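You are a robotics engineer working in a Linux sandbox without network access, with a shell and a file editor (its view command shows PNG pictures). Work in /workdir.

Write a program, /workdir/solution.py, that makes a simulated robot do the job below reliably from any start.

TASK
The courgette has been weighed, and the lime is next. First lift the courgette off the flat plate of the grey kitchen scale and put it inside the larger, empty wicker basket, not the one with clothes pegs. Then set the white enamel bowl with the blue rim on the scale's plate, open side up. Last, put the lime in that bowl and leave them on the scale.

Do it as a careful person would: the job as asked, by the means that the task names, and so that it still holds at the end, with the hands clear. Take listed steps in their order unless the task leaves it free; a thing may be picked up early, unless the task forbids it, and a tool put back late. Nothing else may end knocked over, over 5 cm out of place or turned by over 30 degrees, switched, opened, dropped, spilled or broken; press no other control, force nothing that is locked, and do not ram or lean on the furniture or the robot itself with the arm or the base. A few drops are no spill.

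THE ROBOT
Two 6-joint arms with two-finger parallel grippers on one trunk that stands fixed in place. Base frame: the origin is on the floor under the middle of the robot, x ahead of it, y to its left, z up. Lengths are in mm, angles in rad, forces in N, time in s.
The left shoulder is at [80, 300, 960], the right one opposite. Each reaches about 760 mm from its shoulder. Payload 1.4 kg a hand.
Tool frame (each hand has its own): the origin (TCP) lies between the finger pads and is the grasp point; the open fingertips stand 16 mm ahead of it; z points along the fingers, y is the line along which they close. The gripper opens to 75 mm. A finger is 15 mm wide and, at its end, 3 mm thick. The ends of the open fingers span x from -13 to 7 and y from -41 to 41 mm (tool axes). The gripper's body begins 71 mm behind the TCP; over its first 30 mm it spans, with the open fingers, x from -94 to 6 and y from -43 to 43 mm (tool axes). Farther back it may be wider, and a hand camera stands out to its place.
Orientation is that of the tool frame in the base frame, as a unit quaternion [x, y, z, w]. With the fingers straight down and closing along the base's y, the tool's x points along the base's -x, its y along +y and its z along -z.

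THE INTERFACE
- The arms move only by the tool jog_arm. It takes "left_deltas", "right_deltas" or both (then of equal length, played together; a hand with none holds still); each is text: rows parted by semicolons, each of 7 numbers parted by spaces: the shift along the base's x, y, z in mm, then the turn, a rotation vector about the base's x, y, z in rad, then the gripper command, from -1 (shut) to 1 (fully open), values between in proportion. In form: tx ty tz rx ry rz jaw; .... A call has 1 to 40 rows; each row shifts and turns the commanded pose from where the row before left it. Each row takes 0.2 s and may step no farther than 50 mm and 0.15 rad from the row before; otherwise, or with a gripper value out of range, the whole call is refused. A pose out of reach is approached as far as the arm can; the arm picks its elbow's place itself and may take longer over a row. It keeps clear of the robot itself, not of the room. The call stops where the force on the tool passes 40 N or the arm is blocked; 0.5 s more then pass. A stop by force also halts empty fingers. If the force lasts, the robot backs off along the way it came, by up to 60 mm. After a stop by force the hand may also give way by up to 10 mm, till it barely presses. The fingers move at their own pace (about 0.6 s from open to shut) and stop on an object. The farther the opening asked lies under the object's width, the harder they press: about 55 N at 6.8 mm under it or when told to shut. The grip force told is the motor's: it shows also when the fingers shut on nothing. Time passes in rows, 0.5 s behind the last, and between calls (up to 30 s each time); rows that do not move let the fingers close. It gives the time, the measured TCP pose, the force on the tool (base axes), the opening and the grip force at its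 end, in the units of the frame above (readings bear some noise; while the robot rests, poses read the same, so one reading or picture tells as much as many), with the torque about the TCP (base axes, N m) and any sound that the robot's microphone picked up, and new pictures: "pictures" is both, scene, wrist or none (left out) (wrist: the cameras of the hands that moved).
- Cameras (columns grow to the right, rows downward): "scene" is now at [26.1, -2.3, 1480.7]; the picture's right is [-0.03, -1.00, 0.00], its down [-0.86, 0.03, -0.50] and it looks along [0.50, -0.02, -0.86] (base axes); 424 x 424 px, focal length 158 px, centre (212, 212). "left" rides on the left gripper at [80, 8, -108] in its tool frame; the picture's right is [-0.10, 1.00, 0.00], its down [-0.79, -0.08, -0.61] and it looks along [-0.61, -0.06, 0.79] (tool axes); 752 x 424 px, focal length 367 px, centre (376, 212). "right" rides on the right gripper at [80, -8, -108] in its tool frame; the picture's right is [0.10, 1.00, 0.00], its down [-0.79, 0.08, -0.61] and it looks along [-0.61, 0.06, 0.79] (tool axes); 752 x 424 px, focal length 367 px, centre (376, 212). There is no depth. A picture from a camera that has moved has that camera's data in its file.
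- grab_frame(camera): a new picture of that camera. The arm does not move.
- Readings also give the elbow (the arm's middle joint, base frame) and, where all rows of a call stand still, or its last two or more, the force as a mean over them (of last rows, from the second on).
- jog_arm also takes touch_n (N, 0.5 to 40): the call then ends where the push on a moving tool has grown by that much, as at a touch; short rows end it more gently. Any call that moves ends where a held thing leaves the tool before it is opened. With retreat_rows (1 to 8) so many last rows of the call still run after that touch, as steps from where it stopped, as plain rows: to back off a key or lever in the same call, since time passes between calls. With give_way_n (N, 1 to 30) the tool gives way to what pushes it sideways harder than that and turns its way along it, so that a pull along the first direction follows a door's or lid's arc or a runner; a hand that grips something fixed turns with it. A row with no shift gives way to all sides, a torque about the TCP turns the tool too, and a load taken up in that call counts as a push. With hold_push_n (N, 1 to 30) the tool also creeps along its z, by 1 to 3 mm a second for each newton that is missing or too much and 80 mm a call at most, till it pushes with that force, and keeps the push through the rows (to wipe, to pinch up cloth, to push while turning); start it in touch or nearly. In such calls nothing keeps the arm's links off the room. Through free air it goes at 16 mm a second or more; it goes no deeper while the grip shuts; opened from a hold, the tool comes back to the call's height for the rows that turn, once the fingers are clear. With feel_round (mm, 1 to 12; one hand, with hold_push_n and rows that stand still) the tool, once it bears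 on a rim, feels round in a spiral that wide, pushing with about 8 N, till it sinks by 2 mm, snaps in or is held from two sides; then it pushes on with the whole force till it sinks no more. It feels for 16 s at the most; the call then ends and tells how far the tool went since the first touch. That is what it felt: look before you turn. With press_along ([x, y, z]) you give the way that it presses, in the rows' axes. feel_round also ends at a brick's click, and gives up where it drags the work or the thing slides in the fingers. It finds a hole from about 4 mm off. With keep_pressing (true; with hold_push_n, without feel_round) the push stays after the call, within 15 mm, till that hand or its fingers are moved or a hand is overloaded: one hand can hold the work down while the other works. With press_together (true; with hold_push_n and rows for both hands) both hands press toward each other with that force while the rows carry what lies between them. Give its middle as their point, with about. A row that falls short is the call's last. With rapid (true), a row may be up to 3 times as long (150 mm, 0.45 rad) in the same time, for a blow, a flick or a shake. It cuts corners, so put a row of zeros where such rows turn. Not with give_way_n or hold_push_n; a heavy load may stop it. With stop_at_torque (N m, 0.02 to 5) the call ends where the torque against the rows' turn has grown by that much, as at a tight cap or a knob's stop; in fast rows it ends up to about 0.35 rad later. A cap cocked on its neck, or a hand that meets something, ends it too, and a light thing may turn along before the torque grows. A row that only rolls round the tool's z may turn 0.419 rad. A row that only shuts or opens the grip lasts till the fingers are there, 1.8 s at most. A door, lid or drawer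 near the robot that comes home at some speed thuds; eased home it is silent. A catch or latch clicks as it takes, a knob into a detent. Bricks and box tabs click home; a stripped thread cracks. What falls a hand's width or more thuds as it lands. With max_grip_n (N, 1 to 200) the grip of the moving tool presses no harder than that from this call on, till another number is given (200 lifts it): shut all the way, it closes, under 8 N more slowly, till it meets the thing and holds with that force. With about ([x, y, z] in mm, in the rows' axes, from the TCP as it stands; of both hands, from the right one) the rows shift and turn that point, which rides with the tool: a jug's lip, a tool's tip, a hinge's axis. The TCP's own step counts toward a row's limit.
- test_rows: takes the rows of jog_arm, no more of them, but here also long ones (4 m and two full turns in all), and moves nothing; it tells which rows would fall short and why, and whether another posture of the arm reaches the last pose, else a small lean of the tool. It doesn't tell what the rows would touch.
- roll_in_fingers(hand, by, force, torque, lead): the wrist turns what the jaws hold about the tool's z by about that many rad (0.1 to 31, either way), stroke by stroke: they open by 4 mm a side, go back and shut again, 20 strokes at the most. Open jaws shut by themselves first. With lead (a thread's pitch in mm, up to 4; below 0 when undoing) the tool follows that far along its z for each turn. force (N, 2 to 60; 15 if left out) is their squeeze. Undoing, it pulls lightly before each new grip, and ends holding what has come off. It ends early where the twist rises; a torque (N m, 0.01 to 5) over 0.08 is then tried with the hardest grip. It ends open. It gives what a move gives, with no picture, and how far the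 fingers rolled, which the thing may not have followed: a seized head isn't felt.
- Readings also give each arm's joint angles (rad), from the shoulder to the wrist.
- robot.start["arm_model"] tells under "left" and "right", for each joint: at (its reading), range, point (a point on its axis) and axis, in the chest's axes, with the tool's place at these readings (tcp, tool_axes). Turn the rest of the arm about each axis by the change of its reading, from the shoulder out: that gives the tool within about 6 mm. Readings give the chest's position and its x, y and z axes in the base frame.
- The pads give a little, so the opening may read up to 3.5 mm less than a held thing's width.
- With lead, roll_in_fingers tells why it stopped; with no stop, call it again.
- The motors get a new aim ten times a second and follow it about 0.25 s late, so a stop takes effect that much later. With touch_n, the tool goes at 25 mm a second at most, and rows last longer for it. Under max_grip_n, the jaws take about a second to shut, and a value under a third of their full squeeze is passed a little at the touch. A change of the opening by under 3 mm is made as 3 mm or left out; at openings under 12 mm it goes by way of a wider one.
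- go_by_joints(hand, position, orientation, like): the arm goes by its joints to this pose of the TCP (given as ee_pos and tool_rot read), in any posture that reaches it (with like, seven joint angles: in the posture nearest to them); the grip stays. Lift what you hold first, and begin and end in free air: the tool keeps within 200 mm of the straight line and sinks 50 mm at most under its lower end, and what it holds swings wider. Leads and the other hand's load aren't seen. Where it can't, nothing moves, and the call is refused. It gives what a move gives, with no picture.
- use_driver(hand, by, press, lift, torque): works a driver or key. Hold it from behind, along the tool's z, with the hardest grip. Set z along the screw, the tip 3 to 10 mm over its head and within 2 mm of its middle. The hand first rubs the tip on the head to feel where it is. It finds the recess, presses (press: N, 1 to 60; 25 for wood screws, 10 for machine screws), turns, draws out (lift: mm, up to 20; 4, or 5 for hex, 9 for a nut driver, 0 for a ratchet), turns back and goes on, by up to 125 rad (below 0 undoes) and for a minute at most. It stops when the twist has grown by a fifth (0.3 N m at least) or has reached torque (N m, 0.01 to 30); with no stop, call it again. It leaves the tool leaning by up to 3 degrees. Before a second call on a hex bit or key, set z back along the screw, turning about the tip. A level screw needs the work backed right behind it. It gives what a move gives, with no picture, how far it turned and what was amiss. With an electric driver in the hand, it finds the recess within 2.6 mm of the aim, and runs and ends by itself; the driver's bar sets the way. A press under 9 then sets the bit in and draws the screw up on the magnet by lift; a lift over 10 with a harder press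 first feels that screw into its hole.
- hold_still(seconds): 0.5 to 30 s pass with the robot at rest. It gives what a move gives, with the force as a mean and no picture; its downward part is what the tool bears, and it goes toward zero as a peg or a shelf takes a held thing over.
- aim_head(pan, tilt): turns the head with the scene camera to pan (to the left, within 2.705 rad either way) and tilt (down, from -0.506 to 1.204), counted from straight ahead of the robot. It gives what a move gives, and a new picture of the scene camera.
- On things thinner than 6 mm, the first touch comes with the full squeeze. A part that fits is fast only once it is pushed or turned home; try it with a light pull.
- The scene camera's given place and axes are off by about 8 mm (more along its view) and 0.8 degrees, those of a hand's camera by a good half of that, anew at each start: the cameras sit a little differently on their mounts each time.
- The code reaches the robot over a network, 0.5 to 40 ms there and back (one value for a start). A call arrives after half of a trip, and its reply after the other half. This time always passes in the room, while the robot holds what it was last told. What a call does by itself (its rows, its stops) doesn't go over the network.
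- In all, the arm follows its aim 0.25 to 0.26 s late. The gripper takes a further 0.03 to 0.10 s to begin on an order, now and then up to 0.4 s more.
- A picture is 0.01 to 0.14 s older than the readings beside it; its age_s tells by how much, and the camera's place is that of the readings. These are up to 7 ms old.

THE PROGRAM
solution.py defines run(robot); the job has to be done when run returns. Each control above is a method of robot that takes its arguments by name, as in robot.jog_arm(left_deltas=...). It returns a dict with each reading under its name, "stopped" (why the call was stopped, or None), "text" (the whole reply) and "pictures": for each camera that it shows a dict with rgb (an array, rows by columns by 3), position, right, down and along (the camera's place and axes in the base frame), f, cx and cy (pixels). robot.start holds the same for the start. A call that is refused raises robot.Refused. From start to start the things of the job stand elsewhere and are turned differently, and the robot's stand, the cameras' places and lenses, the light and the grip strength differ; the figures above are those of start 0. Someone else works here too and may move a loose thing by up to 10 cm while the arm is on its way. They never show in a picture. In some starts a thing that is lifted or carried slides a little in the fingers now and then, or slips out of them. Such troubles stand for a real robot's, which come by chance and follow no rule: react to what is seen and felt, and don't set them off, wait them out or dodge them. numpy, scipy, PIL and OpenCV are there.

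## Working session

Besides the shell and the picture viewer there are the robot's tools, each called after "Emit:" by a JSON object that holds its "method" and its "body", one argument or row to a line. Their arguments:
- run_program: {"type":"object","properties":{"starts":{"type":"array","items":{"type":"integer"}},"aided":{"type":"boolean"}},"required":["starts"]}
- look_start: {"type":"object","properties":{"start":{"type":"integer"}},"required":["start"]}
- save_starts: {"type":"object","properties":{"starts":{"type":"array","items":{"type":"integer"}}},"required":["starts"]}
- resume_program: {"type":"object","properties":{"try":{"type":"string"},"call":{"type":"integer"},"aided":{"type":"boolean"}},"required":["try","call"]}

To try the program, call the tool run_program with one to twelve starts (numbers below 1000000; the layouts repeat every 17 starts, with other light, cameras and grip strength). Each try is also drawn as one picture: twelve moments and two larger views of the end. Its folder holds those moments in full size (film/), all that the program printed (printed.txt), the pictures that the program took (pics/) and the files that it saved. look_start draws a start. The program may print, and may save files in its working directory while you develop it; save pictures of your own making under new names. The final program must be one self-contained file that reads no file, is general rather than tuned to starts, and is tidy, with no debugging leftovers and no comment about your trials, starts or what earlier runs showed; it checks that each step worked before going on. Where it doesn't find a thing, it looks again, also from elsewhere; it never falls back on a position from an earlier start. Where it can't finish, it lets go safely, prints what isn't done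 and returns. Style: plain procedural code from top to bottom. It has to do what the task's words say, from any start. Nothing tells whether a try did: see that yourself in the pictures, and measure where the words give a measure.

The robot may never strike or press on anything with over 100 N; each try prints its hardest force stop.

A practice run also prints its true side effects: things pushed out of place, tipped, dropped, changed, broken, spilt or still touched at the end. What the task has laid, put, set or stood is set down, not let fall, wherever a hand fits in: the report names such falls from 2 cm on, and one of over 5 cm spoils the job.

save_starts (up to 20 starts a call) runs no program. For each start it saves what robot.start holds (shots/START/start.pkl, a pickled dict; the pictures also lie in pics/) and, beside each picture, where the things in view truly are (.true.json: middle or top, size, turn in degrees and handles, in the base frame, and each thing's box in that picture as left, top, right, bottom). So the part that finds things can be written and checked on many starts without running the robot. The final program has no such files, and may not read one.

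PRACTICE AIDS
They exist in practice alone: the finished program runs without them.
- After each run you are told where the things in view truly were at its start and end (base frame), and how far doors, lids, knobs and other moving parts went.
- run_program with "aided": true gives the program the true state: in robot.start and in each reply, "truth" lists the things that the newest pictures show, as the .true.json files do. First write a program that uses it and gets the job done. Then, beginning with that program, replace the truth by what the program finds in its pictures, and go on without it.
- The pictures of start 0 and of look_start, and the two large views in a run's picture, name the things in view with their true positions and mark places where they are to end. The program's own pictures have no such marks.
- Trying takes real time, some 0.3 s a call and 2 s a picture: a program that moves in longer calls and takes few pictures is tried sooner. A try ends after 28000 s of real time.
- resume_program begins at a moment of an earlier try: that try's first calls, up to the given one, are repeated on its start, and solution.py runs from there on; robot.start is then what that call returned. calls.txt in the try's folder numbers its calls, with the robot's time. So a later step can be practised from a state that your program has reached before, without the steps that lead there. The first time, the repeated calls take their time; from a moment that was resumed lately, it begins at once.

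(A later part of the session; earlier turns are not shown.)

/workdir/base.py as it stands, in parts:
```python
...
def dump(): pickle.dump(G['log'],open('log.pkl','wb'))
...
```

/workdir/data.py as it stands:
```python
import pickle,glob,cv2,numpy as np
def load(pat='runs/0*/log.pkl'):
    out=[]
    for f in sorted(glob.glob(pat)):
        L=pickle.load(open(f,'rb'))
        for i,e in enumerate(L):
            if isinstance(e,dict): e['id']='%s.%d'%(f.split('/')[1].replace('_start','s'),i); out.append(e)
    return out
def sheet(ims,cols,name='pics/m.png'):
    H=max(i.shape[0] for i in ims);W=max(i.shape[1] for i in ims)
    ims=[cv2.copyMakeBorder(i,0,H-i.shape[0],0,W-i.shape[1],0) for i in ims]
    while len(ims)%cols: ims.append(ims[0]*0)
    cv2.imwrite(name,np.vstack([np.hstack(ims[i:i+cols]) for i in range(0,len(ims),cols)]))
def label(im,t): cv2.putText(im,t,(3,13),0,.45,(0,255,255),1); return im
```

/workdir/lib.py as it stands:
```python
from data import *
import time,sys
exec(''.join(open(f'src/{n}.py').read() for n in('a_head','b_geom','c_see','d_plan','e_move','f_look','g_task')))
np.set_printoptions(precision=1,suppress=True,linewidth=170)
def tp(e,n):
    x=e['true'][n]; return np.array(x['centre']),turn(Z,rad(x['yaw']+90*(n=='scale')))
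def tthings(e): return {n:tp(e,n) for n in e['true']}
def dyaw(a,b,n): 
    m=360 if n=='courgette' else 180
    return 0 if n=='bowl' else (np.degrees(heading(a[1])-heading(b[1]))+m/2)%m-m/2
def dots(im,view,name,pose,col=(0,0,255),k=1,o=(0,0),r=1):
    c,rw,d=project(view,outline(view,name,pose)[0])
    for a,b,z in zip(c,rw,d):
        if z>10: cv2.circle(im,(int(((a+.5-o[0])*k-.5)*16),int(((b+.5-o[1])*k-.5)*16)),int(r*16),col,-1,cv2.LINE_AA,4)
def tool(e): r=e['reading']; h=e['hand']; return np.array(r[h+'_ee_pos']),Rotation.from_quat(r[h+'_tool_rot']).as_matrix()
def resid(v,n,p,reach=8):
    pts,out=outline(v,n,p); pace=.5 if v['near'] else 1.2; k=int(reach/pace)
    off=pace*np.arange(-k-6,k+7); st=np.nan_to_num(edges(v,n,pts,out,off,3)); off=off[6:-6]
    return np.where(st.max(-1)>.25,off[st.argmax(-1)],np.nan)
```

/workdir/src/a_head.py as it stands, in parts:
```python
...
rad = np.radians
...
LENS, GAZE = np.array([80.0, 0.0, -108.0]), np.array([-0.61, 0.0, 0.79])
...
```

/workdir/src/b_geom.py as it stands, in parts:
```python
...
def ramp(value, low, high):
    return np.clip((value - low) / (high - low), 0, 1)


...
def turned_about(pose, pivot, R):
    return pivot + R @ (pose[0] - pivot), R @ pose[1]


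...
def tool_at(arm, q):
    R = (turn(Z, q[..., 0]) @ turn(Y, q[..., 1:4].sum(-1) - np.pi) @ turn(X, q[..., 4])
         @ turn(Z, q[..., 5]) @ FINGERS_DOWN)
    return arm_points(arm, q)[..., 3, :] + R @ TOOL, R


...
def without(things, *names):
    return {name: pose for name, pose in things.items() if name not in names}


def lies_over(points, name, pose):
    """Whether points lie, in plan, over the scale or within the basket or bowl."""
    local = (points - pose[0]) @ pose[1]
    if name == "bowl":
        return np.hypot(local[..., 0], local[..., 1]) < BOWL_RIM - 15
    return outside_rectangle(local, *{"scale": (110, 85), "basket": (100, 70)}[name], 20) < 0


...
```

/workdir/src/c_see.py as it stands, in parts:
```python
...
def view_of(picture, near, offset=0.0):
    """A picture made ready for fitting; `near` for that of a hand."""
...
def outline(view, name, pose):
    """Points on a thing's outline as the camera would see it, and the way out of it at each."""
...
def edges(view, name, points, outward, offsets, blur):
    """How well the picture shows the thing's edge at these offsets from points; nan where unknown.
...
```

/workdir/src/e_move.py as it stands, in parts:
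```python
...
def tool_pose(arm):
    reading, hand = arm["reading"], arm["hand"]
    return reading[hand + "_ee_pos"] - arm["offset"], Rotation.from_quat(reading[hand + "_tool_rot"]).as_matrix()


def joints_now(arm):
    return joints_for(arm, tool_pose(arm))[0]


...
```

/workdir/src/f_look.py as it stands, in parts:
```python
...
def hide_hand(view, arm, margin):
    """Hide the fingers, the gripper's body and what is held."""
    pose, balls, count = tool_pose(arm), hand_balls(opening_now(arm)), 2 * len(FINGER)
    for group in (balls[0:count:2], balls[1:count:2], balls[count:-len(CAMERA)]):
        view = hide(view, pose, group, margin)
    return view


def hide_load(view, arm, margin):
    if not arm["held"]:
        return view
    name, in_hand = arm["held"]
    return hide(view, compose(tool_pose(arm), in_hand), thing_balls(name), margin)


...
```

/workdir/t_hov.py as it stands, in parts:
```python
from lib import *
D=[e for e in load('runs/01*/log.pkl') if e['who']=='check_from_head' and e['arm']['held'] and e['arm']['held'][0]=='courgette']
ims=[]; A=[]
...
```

```bash
cd /workdir && cat > t_arm.py <<'E'
from lib import *
from multiprocessing import Pool
cv2.setNumThreads(1)
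def camfit(e):
    arm=e['arm']|{'reading':e['reading'],'offset':0*Z}; T=tthings(e); tool=tool_pose(arm)
    v=hide_hand(view_of(e['pic'],True),arm,4)
    if arm['held']: v=hide_load(v,arm,14); T=without(T,arm['held'][0])
    if 'courgette' in T and 'basket' in T and lies_over(T['courgette'][0],'basket',T['basket']): T.pop('courgette')
    T={n:p for n,p in T.items() if np.linalg.norm(p[0]-tool[0])<330 and (e['true'][n]['tilt']<5)}
    if not T: return None
    piv=tool[0]; best=None; sp=np.array([15,15,15,.08,.08,.08]); rng=np.random.default_rng(0)
    for trial in range(14):
        x=np.array([0,0,8,0,0,0.])+(trial>0)*rng.normal(size=6)*sp*.5
        for reach in (20,14,10,7,5,4,3,3):
            Rm=Rotation.from_rotvec(x[3:]).as_matrix(); H=np.diag(sp**-2.); g=-x/sp**2; W=0
            for n,p in T.items():
                q=turned_about(p,piv,Rm); q=q[0]+x[:3],q[1]
                pts,out=outline(v,n,q); half=int(reach/.5)
                st=np.nan_to_num(edges(v,n,pts,out,.5*np.arange(-half-6,half+7),3))
                b=(st/(1+np.linspace(-1,1,2*half+1)**2)).argmax(-1)
                w=ramp(st[np.arange(len(b)),b],.15,.5)/(1+(2*b/half-2)**4)
                J=np.c_[out,np.cross(pts-piv,out)]; s2=(1.5+np.linalg.norm(pts-piv,axis=1)/200)**2
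                H+=(J.T*w/s2)@J; g+=(J.T*w/s2)@((b-half)*.5); W+=w.sum()
            x=x+np.linalg.solve(H,g)
        if best is None or W>best[0]: best=W,x,H
    W,x,H=best
    return dict(id=e['id'],hand=arm['hand'],held=arm['held'] and arm['held'][0],q=joints_now(arm),x=x,H=H-np.diag(sp**-2.),sd=np.sqrt(np.diag(np.linalg.inv(H))),W=W,tool=tool,names=list(T))
D=[e for e in load('runs/01*/log.pkl') if e['kind']=='close']
with Pool(2) as P: R=[r for r in P.map(camfit,D) if r]
pickle.dump(R,open('cam.pkl','wb')); print(len(R))
E
time python t_arm.py; python - <<'E'
from lib import *
R=pickle.load(open('cam.pkl','rb'))
for r in R:
    if r['id'][3:6] in('s33','s32','s27') : print(r['id'],r['hand'][0],(r['held'] or '--')[:2],'q',np.degrees(r['q']).round().astype(int),'dp',r['x'][:3].round().astype(int),'rot',np.degrees(r['x'][3:]).round(1),'sd %.0f %.1f W %.0f'%(r['sd'][:3].max(),np.degrees(r['sd'][3:].max()),r['W']))
E
```

```text
166
010s27.2 r -- q [  32   40   46   61  -16 -113] dp [-4  3 11] rot [ 4.4 -5.3  0.3] sd 4 1.2 W 44
010s27.4 r -- q [  28   42   51   53   -9 -109] dp [-2  2 12] rot [ 4.4 -5.  -0.2] sd 3 1.1 W 40
010s27.5 r co q [  27   47   45   51   -8 -107] dp [22  0  8] rot [ 0.6 -3.4 -1. ] sd 9 3.7 W 12
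010s27.8 r co q [ -4  28  51  63  -6 -55] dp [-3  2 11] rot [-1.8 -5.7  1.5] sd 10 1.8 W 17
010s27.11 l -- q [13 20 67 72 -6 88] dp [-10  -8  12] rot [ 1.8 -2.  -1. ] sd 7 4.2 W 28
010s27.13 l -- q [12 18 77 65 -6 88] dp [-10 -10  11] rot [ 2.1 -2.1 -1.2] sd 7 4.2 W 30
010s27.14 l bo q [11 16 84 57 -5 89] dp [0 0 0] rot [0. 0. 0.] sd 15 4.6 W 0
010s27.16 l bo q [-29  40  45  69   1 112] dp [  1  33 -36] rot [-1.3 -0.4 -2.2] sd 8 3.7 W 12
010s27.19 l -- q [-23  42  38  83  25  73] dp [-9  0  7] rot [-1.1 -1.5 -3.3] sd 2 1.0 W 36
010s27.21 l -- q [-22  39  48  74  25  72] dp [-12  -2   7] rot [ 0.3 -3.6 -3.2] sd 1 1.1 W 32
010s27.22 l li q [-19  35  58  64  23  69] dp [-9  0  4] rot [-2.6 -0.3 -1.9] sd 11 1.6 W 15
010s27.24 l li q [-28  40  49  30  -9  -7] dp [-7  4 12] rot [ 1.3 -2.8 -1.8] sd 3 1.4 W 44
011s32.2 r -- q [34 39 38 79  7 54] dp [-3 14  4] rot [ 2.7 -3.  -0.6] sd 3 0.7 W 52
011s32.4 r -- q [35 39 46 70  7 57] dp [-3 10  7] rot [ 3.2 -1.8 -0.4] sd 3 0.6 W 49
011s32.5 r co q [36 38 53 61  6 56] dp [-3 11  5] rot [ 3.3 -3.5  0. ] sd 5 1.5 W 16
011s32.8 r co q [-15  18  66  71  18  72] dp [ 9 -3  3] rot [ 1.7 -4.8  2.2] sd 9 3.0 W 10
011s32.11 l -- q [ 35  28  53  82 -16  19] dp [-6  8 17] rot [ 1.4 -4.6  0.7] sd 6 4.1 W 32
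011s32.13 l -- q [ 34  29  58  78 -16  20] dp [-6  9 17] rot [ 1.4 -4.5  0.7] sd 5 4.1 W 31
011s32.14 l bo q [ 32  20  75  61 -13  23] dp [0 0 0] rot [0. 0. 0.] sd 15 4.6 W 0
011s32.16 l bo q [-33  23  66  66   9  85] dp [  3 -15  11] rot [-1.1 -1.   2. ] sd 9 3.3 W 19
011s32.19 r -- q [50 35 61 39 -9 -9] dp [-10  15  14] rot [ 4.7 -3.3 -0.1] sd 5 2.9 W 26
011s32.21 r -- q [52 41 54 41 -9 -9] dp [-11  15  15] rot [ 5.1 -2.4  1. ] sd 2 2.5 W 30
011s32.22 r li q [52 48 46 41 -9 -8] dp [-1 21 10] rot [-0.4 -0.8  0. ] sd 13 3.9 W 12
011s32.24 r li q [35 32 54 52 -6 -9] dp [-3 10 14] rot [ 3.1 -3.3  3.7] sd 1 1.6 W 33
011s33.2 r -- q [29 35 63 32 18 53] dp [ 6 13  8] rot [ 0.3 -2.9  0.6] sd 3 0.5 W 50
011s33.4 r -- q [29 41 59 29 22 51] dp [ 4 17  9] rot [ 0.3 -3.4  0.9] sd 3 0.7 W 41
011s33.5 r co q [31 50 48 30 21 48] dp [22 10  7] rot [ 5.1 -2.3 -0.3] sd 14 4.3 W 5
011s33.7 r co q [ -2  35  48  58  -8 -71] dp [ 4 -1  3] rot [-0.8 -0.1  0.6] sd 14 4.4 W 2
011s33.10 l -- q [23 34 47 81 -9 77] dp [ 6 -1 -9] rot [1.6 2.5 0. ] sd 8 4.1 W 25
011s33.12 l -- q [19 26 71 63 -8 81] dp [  6  -1 -11] rot [ 2.2  2.3 -0.3] sd 7 4.1 W 30
011s33.13 l bo q [18 25 77 56 -7 82] dp [0 0 0] rot [0. 0. 0.] sd 15 4.6 W 0
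011s33.15 l bo q [-29  40  51  65   1 110] dp [ 10   8 -11] rot [-1.  -1.6 -0.7] sd 7 4.3 W 14
011s33.18 l -- q [-11  40  45  68   5  10] dp [ 5 -9 -8] rot [ 4.3 -3.5  5.9] sd 3 1.5 W 34
011s33.20 l -- q [-13  39  53  61   6  10] dp [ 3 -8 -4] rot [ 5.  -1.6  2.4] sd 2 2.1 W 26
011s33.21 l li q [-13  40  55  55   5  10] dp [-1  0 -7] rot [1.2 1.  0.3] sd 12 2.8 W 19
011s33.23 l li q [-29  43  48  28   9   7] dp [10 -9  2] rot [1.5 1.2 0. ] sd 2 4.6 W 31
real	0m31.251s
user	0m57.886s
sys	0m0.745s
```

```bash
cd /workdir && cat > t_arm2.py <<'E'
from lib import *
from scipy.optimize import minimize
R=[r for r in pickle.load(open('cam.pkl','rb')) if r['W']>=24]
print(len(R))
def jac(r):
    arm={'hand':r['hand'],'offset':0*Z}; q=r['q']; p,Rm=tool_at(arm,q); J=np.zeros((6,6))
    for i in range(6):
        d=np.zeros(6); d[i]=1e-4; p2,R2=tool_at(arm,q+d); J[:,i]=np.r_[p2-p,Rotation.from_matrix(R2@Rm.T).as_rotvec()]/1e-4
    # gravity lever of a mass at the gripper's body
    com=Rm@np.array([-30,0,-110.]); lever=-(J[:3]+np.cross(J[3:].T,com).T)[2]/300
    lens=Rm@LENS; M=np.eye(6); M[:3,3:]=np.cross(np.eye(3),-lens).T
    return J,lever,M@np.kron(np.eye(2),Rm)
for r in R: r['J'],r['lev'],r['M']=jac(r); r['C']=np.linalg.inv(r['H']+np.diag(np.array([100,100,100,.5,.5,.5])**-2.)); r['y']=r['C']@(r['H']+np.diag(np.array([15,15,15,.08,.08,.08])**-2.))@r['x']
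G={}
for r in R: G.setdefault((r['id'].split('.')[0],r['hand']),[]).append(r)
def build(g,th):
    sq=rad(np.exp(th[:6])); sn=rad(np.exp(th[6:12])); k=rad(th[12:17]); n=len(g)
    A=np.vstack([np.c_[-r['J'],-r['M']] for r in g]); P=np.diag(np.r_[sq,[2.6]*3,[rad(.26)]*3]**2)
    N=np.zeros((6*n,6*n))
    for i,r in enumerate(g): N[6*i:6*i+6,6*i:6*i+6]=r['C']+r['J']@np.diag(sn**2)@r['J'].T+np.diag([1,1,1,0,0,0])
    m=np.concatenate([-r['J']@(np.r_[0,k]*r['lev']) for r in g])
    return A@P@A.T+N,np.concatenate([r['y'] for r in g])-m
def nll(th):
    s=0
    for g in G.values():
        S,y=build(g,th); s+=y@np.linalg.solve(S,y)+np.linalg.slogdet(S)[1]
    return s/2
th=minimize(nll,np.r_[np.zeros(6),np.zeros(6)-1,np.zeros(5)],method='L-BFGS-B',bounds=[(-4,2)]*12+[(-9,9)]*5).x
np.set_printoptions(precision=2)
print('offset sd',np.exp(th[:6]),'noise sd',np.exp(th[6:12]),'compliance deg per 300mm',th[12:],nll(th))
E
python t_arm2.py
```

```text
98
offset sd [0.89 1.11 1.46 2.01 1.61 1.58] noise sd [0.17 0.24 0.02 0.02 0.13 0.02] compliance deg per 300mm [ 0.53 -0.33 -1.28 -1.35 -4.24] -315.2323679716744
```

```bash
cd /workdir && for s in 28 30 35; do echo "#### $s"; grep -n "=== move\|STOP\|False\|None\|MOVED\|lowered\|set_fingers<pick\|lift<pick" runs/011_start$s/log.txt | cut -c1-150; done; echo; grep -h -A1 "again hand" runs/011_start30/log.txt | head -14 | cut -c1-100
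```

```text
#### 28
10:=== move courgette
24: 36.7 r set_fingers<pick 3 [584 12 969] lag [3 0 7] op 42.2 18 co[576 1 966] y-90 t0 
25: 38.7 r lift<pick 7 [575 6 981] lag [-4 -5 -30] op 41.9 18 co[566 -4 975] y-92 t1 
42:  lowered -1 co[549 -286 958] y-101 t15 ba[546 -280 965] y50 t0 bo[515 384 961] y149 t0 li[547 167 948] y-140 t0 sc[565 0 934] y-90 t0
52:=== move bowl
67: 82.7 l set_fingers<pick 3 [458 393 975] lag [1 1 1] op 3.0 36 bo[515 399 962] y161 t1 
68: 84.4 l lift<pick 6 [446 391 1000] lag [-7 1 -16] op 3.0 36 bo[503 398 989] y162 t3 
83:  lowered 1 co[543 -283 954] y-102 t0 ba[546 -280 965] y50 t0 bo[588 0 981] y149 t3 li[547 167 948] y-140 t0 sc[565 0 934] y-90 t0
92:=== move bowl
108:129.1 l set_fingers<pick 3 [536 16 995] lag [-4 1 1] op 2.6 37 bo[590 6 985] y153 t8 
109:130.8 l lift<pick 6 [527 21 1009] lag [-9 3 -27] op 2.6 37 bo[581 11 998] y152 t7 
125:  lowered -1 co[543 -283 954] y-102 t0 ba[546 -280 965] y50 t0 bo[587 -9 984] y153 t6 li[547 167 948] y-140 t0 sc[565 0 934] y-90 t0
134:=== move bowl
150:172.8 r set_fingers<pick 3 [537 -18 996] lag [-2 1 4] op 3.0 36 bo[593 -30 985] y135 t7 
151:175.0 r lift<pick 7 [524 -25 1010] lag [-9 -3 -27] op 3.0 36 bo[581 -36 996] y136 t6 
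168:  lowered 1 co[543 -283 954] y-102 t0 ba[546 -280 965] y50 t0 bo[588 3 984] y135 t6 li[547 167 948] y-140 t0 sc[565 0 934] y-90 t0
177:=== move lime
193:217.0 l set_fingers<pick 3 [559 176 946] lag [-2 0 2] op 44.2 14 li[545 168 948] y-138 t1 
194:218.7 l lift<pick 6 [558 176 978] lag [-2 -1 -10] op 44.2 14 li[545 169 980] y-137 t5 
210:  lowered -12 co[543 -283 954] y-102 t0 ba[546 -280 965] y50 t0 bo[590 4 979] y136 t0 li[598 -1 971] y142 t24 sc[565 0 934] y-90 t0
#### 30
9:=== move courgette
29: 42.0 r set_fingers<pick 3 [606 33 981] lag [5 1 21] op 42.5 17 co[616 21 966] y-99 t0 
30: 44.1 r lift<pick 8 [594 28 990] lag [-4 -4 -32] op 42.2 17 co[607 13 969] y-95 t4 
32: 46.4 r travel<hover 18 [599 -4 1035] lag [0 0 0] op 15.6 0 co[632 11 966] y-96 t64 STOP stopped in row 3 (right hand): the held thing left the too
38:=== move courgette
52: 78.2 r set_fingers<pick 3 [622 -4 972] lag [1 -1 9] op 42.7 18 co[632 12 965] y-97 t61 
53: 80.4 r lift<pick 7 [613 -9 982] lag [-5 -4 -32] op 42.6 18 co[623 8 973] y-97 t63 
68:  lowered 9 co[576 -329 978] y144 t83 ba[583 -339 965] y-54 t0 bo[600 353 961] y-87 t0 li[574 178 948] y-51 t0 sc[590 21 934] y-90 t0
75:=== move bowl
90:123.1 l set_fingers<pick 3 [523 340 974] lag [0 1 4] op 2.8 35 bo[600 361 963] y-80 t3 
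91:125.0 l lift<pick 7 [510 339 993] lag [-9 1 -22] op 2.8 36 bo[587 360 983] y-80 t3 
107:  lowered -3 co[570 -351 951] y144 t147 ba[583 -339 965] y-54 t0 bo[614 12 984] y-98 t5 li[574 178 948] y-51 t0 sc[590 21 934] y-90 t0
113:=== move lime
129:169.8 l set_fingers<pick 3 [575 176 947] lag [1 1 4] op 44.6 15 li[572 174 948] y-53 t5 
130:171.8 l lift<pick 7 [572 176 975] lag [-1 1 -14] op 44.6 14 li[569 174 976] y-53 t6 
146:  lowered -10 co[570 -351 951] y144 t147 ba[583 -339 965] y-54 t0 bo[616 11 979] y-98 t0 li[624 8 972] y-28 t21 sc[590 21 934] y-90 t0
#### 35
9:=== move courgette
25: 38.6 r set_fingers<pick 3 [594 -78 971] lag [0 -1 8] op 41.4 18 co[604 -89 966] y-93 t0 
26: 40.5 r lift<pick 7 [587 -81 986] lag [-5 -4 -27] op 41.1 20 co[596 -92 979] y-94 t1 
42:  lowered -7 co[592 -388 965] y-134 t7 ba[592 -397 965] y-103 t0 bo[553 324 961] y16 t0 li[501 55 948] y5 t0 sc[590 -89 934] y-90 t0
49:=== move bowl
53:    again head bo[0 1 -1] y-0 t0 agr 0.79 mer 0.78 MOVED
70: 82.6 l set_fingers<pick 3 [538 262 976] lag [3 1 5] op 2.7 34 bo[606 284 962] y25 t1 
71: 84.5 l lift<pick 7 [523 261 996] lag [-8 0 -22] op 2.7 34 bo[591 284 980] y25 t1 
87:  lowered -2 co[589 -389 954] y-134 t0 ba[592 -397 965] y-103 t0 bo[618 262 961] y-5 t0 li[501 55 948] y5 t0 sc[590 -89 934] y-90 t0
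94:=== move bowl
110:129.1 l set_fingers<pick 3 [548 275 976] lag [2 1 2] op 2.7 33 bo[619 273 962] y5 t2 
111:130.8 l lift<pick 6 [534 276 997] lag [-8 3 -20] op 2.7 34 bo[605 275 982] y6 t1 
126:  lowered 0 co[589 -389 954] y-134 t0 ba[592 -397 965] y-103 t0 bo[605 -87 986] y6 t8 li[501 55 948] y5 t0 sc[590 -89 934] y-90 t0
133:=== move lime
151:176.1 r set_fingers<pick 3 [504 58 952] lag [-1 1 2] op 44.4 15 li[501 54 948] y6 t0 
152:177.9 r lift<pick 6 [502 56 981] lag [-1 0 -13] op 44.4 15 li[500 52 976] y6 t3 
168:  lowered -5 co[589 -389 954] y-134 t0 ba[592 -397 965] y-103 t0 bo[608 -88 979] y5 t0 li[624 -85 970] y7 t3 sc[590 -89 934] y-90 t0

    again hand co[0 19 -4] y-90 t2 agr 0.60 mer 0.57 
    hand True offset [3 6 3]
--
    again hand co[6 8 -12] y-96 t1 agr 0.42 mer 0.27 
    hand True offset [11 7 -9]
--
    again hand co[-1 5 0] y-95 t1 agr 0.40 mer 0.28 
    hand True offset [12 8 -9]
--
    again hand co[-12 18 13] y-95 t2 agr 0.79 mer 0.68 
    hand True offset [6 13 2]
--
    again hand co[-6 13 1] y-94 t3 agr 0.73 mer 0.59 
    hand True offset [6 17 1]
```

```bash
cd /workdir && sed -n 87,91p runs/011_start28/log.txt | cut -c1-150; sed -n '130,132p;172,175p' runs/011_start28/log.txt | cut -c1-150; echo; sed -n 72,88p runs/011_start35/log.txt | cut -c1-150; echo; sed -n 26,33p runs/011_start30/log.txt | cut -c1-150
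```

```text
    any head ba[5 3 0] y51 t0 agr 0.69 mer 0.54 
    any head co[12 28 0] y-103 t0 agr 0.37 mer 0.29 
    any head co[11 28 0] y-103 t0 agr 0.37 mer 0.29 
SURVEY ba[5 3 0] bo[19 5 0] sc[4 5 0] co[11 28 0] li[10 6 0]
    true co[543 -283 954] y-102 t0 ba[546 -280 965] y50 t0 bo[590 0 979] y149 t0 li[547 167 948] y-140 t0 sc[565 0 934] y-90 t0
    any head co[12 28 0] y-102 t0 agr 0.36 mer 0.29 
    any head co[12 28 0] y-103 t0 agr 0.36 mer 0.29 
SURVEY ba[5 3 0] bo[20 4 0] sc[4 5 0] co[12 28 0] li[10 6 0]
    any head bo[40 8 -18] y-0 t0 agr 0.73 mer 0.60 
    any head co[11 27 0] y-103 t0 agr 0.35 mer 0.27 
    any head co[12 27 0] y-103 t0 agr 0.35 mer 0.27 
SURVEY ba[6 3 0] bo[20 6 0] sc[4 5 0] co[12 27 0] li[10 6 0]

    grip bo[-1 1 0] y0 t2 dip2 in hand [-16 -59 39] was [-5 -59 40] turned 2 bo[591 284 980] y25 t1
 88.6 l travel<hover 16 [505 -54 1032] lag [-7 7 -16] op 2.7 34 bo[578 -69 1022] y-5 t8 
 89.7 l settle<hover 3 [516 -62 1018] lag [-7 8 -18] op 2.7 34 bo[589 -77 1009] y-5 t8 
    again head sc[-6 2 0] y-1 t0 agr 0.43 mer 0.43 
    grip bo[-2 2 3] y-30 t10 dip10 in hand [-16 -60 39] was [-16 -59 39] turned 0 bo[589 -77 1009] y-5 t8
    again hand sc[3 -4 0] y1 t0 agr 0.21 mer 0.20 
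    hand True offset [5 -6 9]
 95.0 l travel<hover 16 [528 291 1001] lag [-5 5 -18] op 2.7 34 bo[606 268 984] y-5 t2 
 95.9 l settle<hover 2 [531 286 1003] lag [-8 4 -20] op 2.7 34 bo[609 265 987] y-5 t2 
  lower to [537 287 977] tilt 20 lean -20 slant  -3
 97.0 l lift<lower 3 [532 286 999] lag [-9 3 -6] op 2.7 34 bo[610 264 984] y-5 t1 
 98.4 l lift<lower 4 [534 285 979] lag [-9 2 -8] op 2.7 34 bo[612 263 962] y-5 t1 
 99.5 l lift<lower 3 [535 285 978] lag [-8 3 -2] op 2.7 33 bo[613 263 961] y-5 t1 
100.6 l lift<lower 3 [538 285 977] lag [-6 2 3] op 2.7 34 bo[616 262 961] y-5 t0 
101.7 l lift<lower 3 [540 285 976] lag [-4 2 9] op 2.7 34 bo[618 262 961] y-5 t0 
  lowered -2 co[589 -389 954] y-134 t0 ba[592 -397 965] y-103 t0 bo[618 262 961] y-5 t0 li[501 55 948] y5 t0 sc[590 -89 934] y-90 t0
102.6 l lift<let_go 2 [540 285 976] lag [-4 2 5] op 2.7 34 bo[618 262 961] y-5 t0 

  follow [596 26 970] tilt 51 lean -27 slant  45
 37.3 r slide<pick 6 [600 29 989] lag [2 1 24] op 74.9 0 co[603 21 966] y-92 t0 
 38.2 r pick<move_thing 2 [606 35 988] lag [5 2 28] op 74.9 0 co[606 21 966] y-96 t0 
 42.0 r set_fingers<pick 3 [606 33 981] lag [5 1 21] op 42.5 17 co[616 21 966] y-99 t0 
 44.1 r lift<pick 8 [594 28 990] lag [-4 -4 -32] op 42.2 17 co[607 13 969] y-95 t4 
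    grip co[-22 5 6] y-95 t2 dip1 in hand [14 14 -1] was [14 14 -1] turned 0 co[607 13 969] y-95 t4
 46.4 r travel<hover 18 [599 -4 1035] lag [0 0 0] op 15.6 0 co[632 11 966] y-96 t64 STOP stopped in row 3 (right hand): the held thing left the tool; 
 48.3 r set_fingers<let_go 3 [599 -4 1034] lag [0 0 0] op 62.4 0 co[629 11 966] y-96 t57 
```

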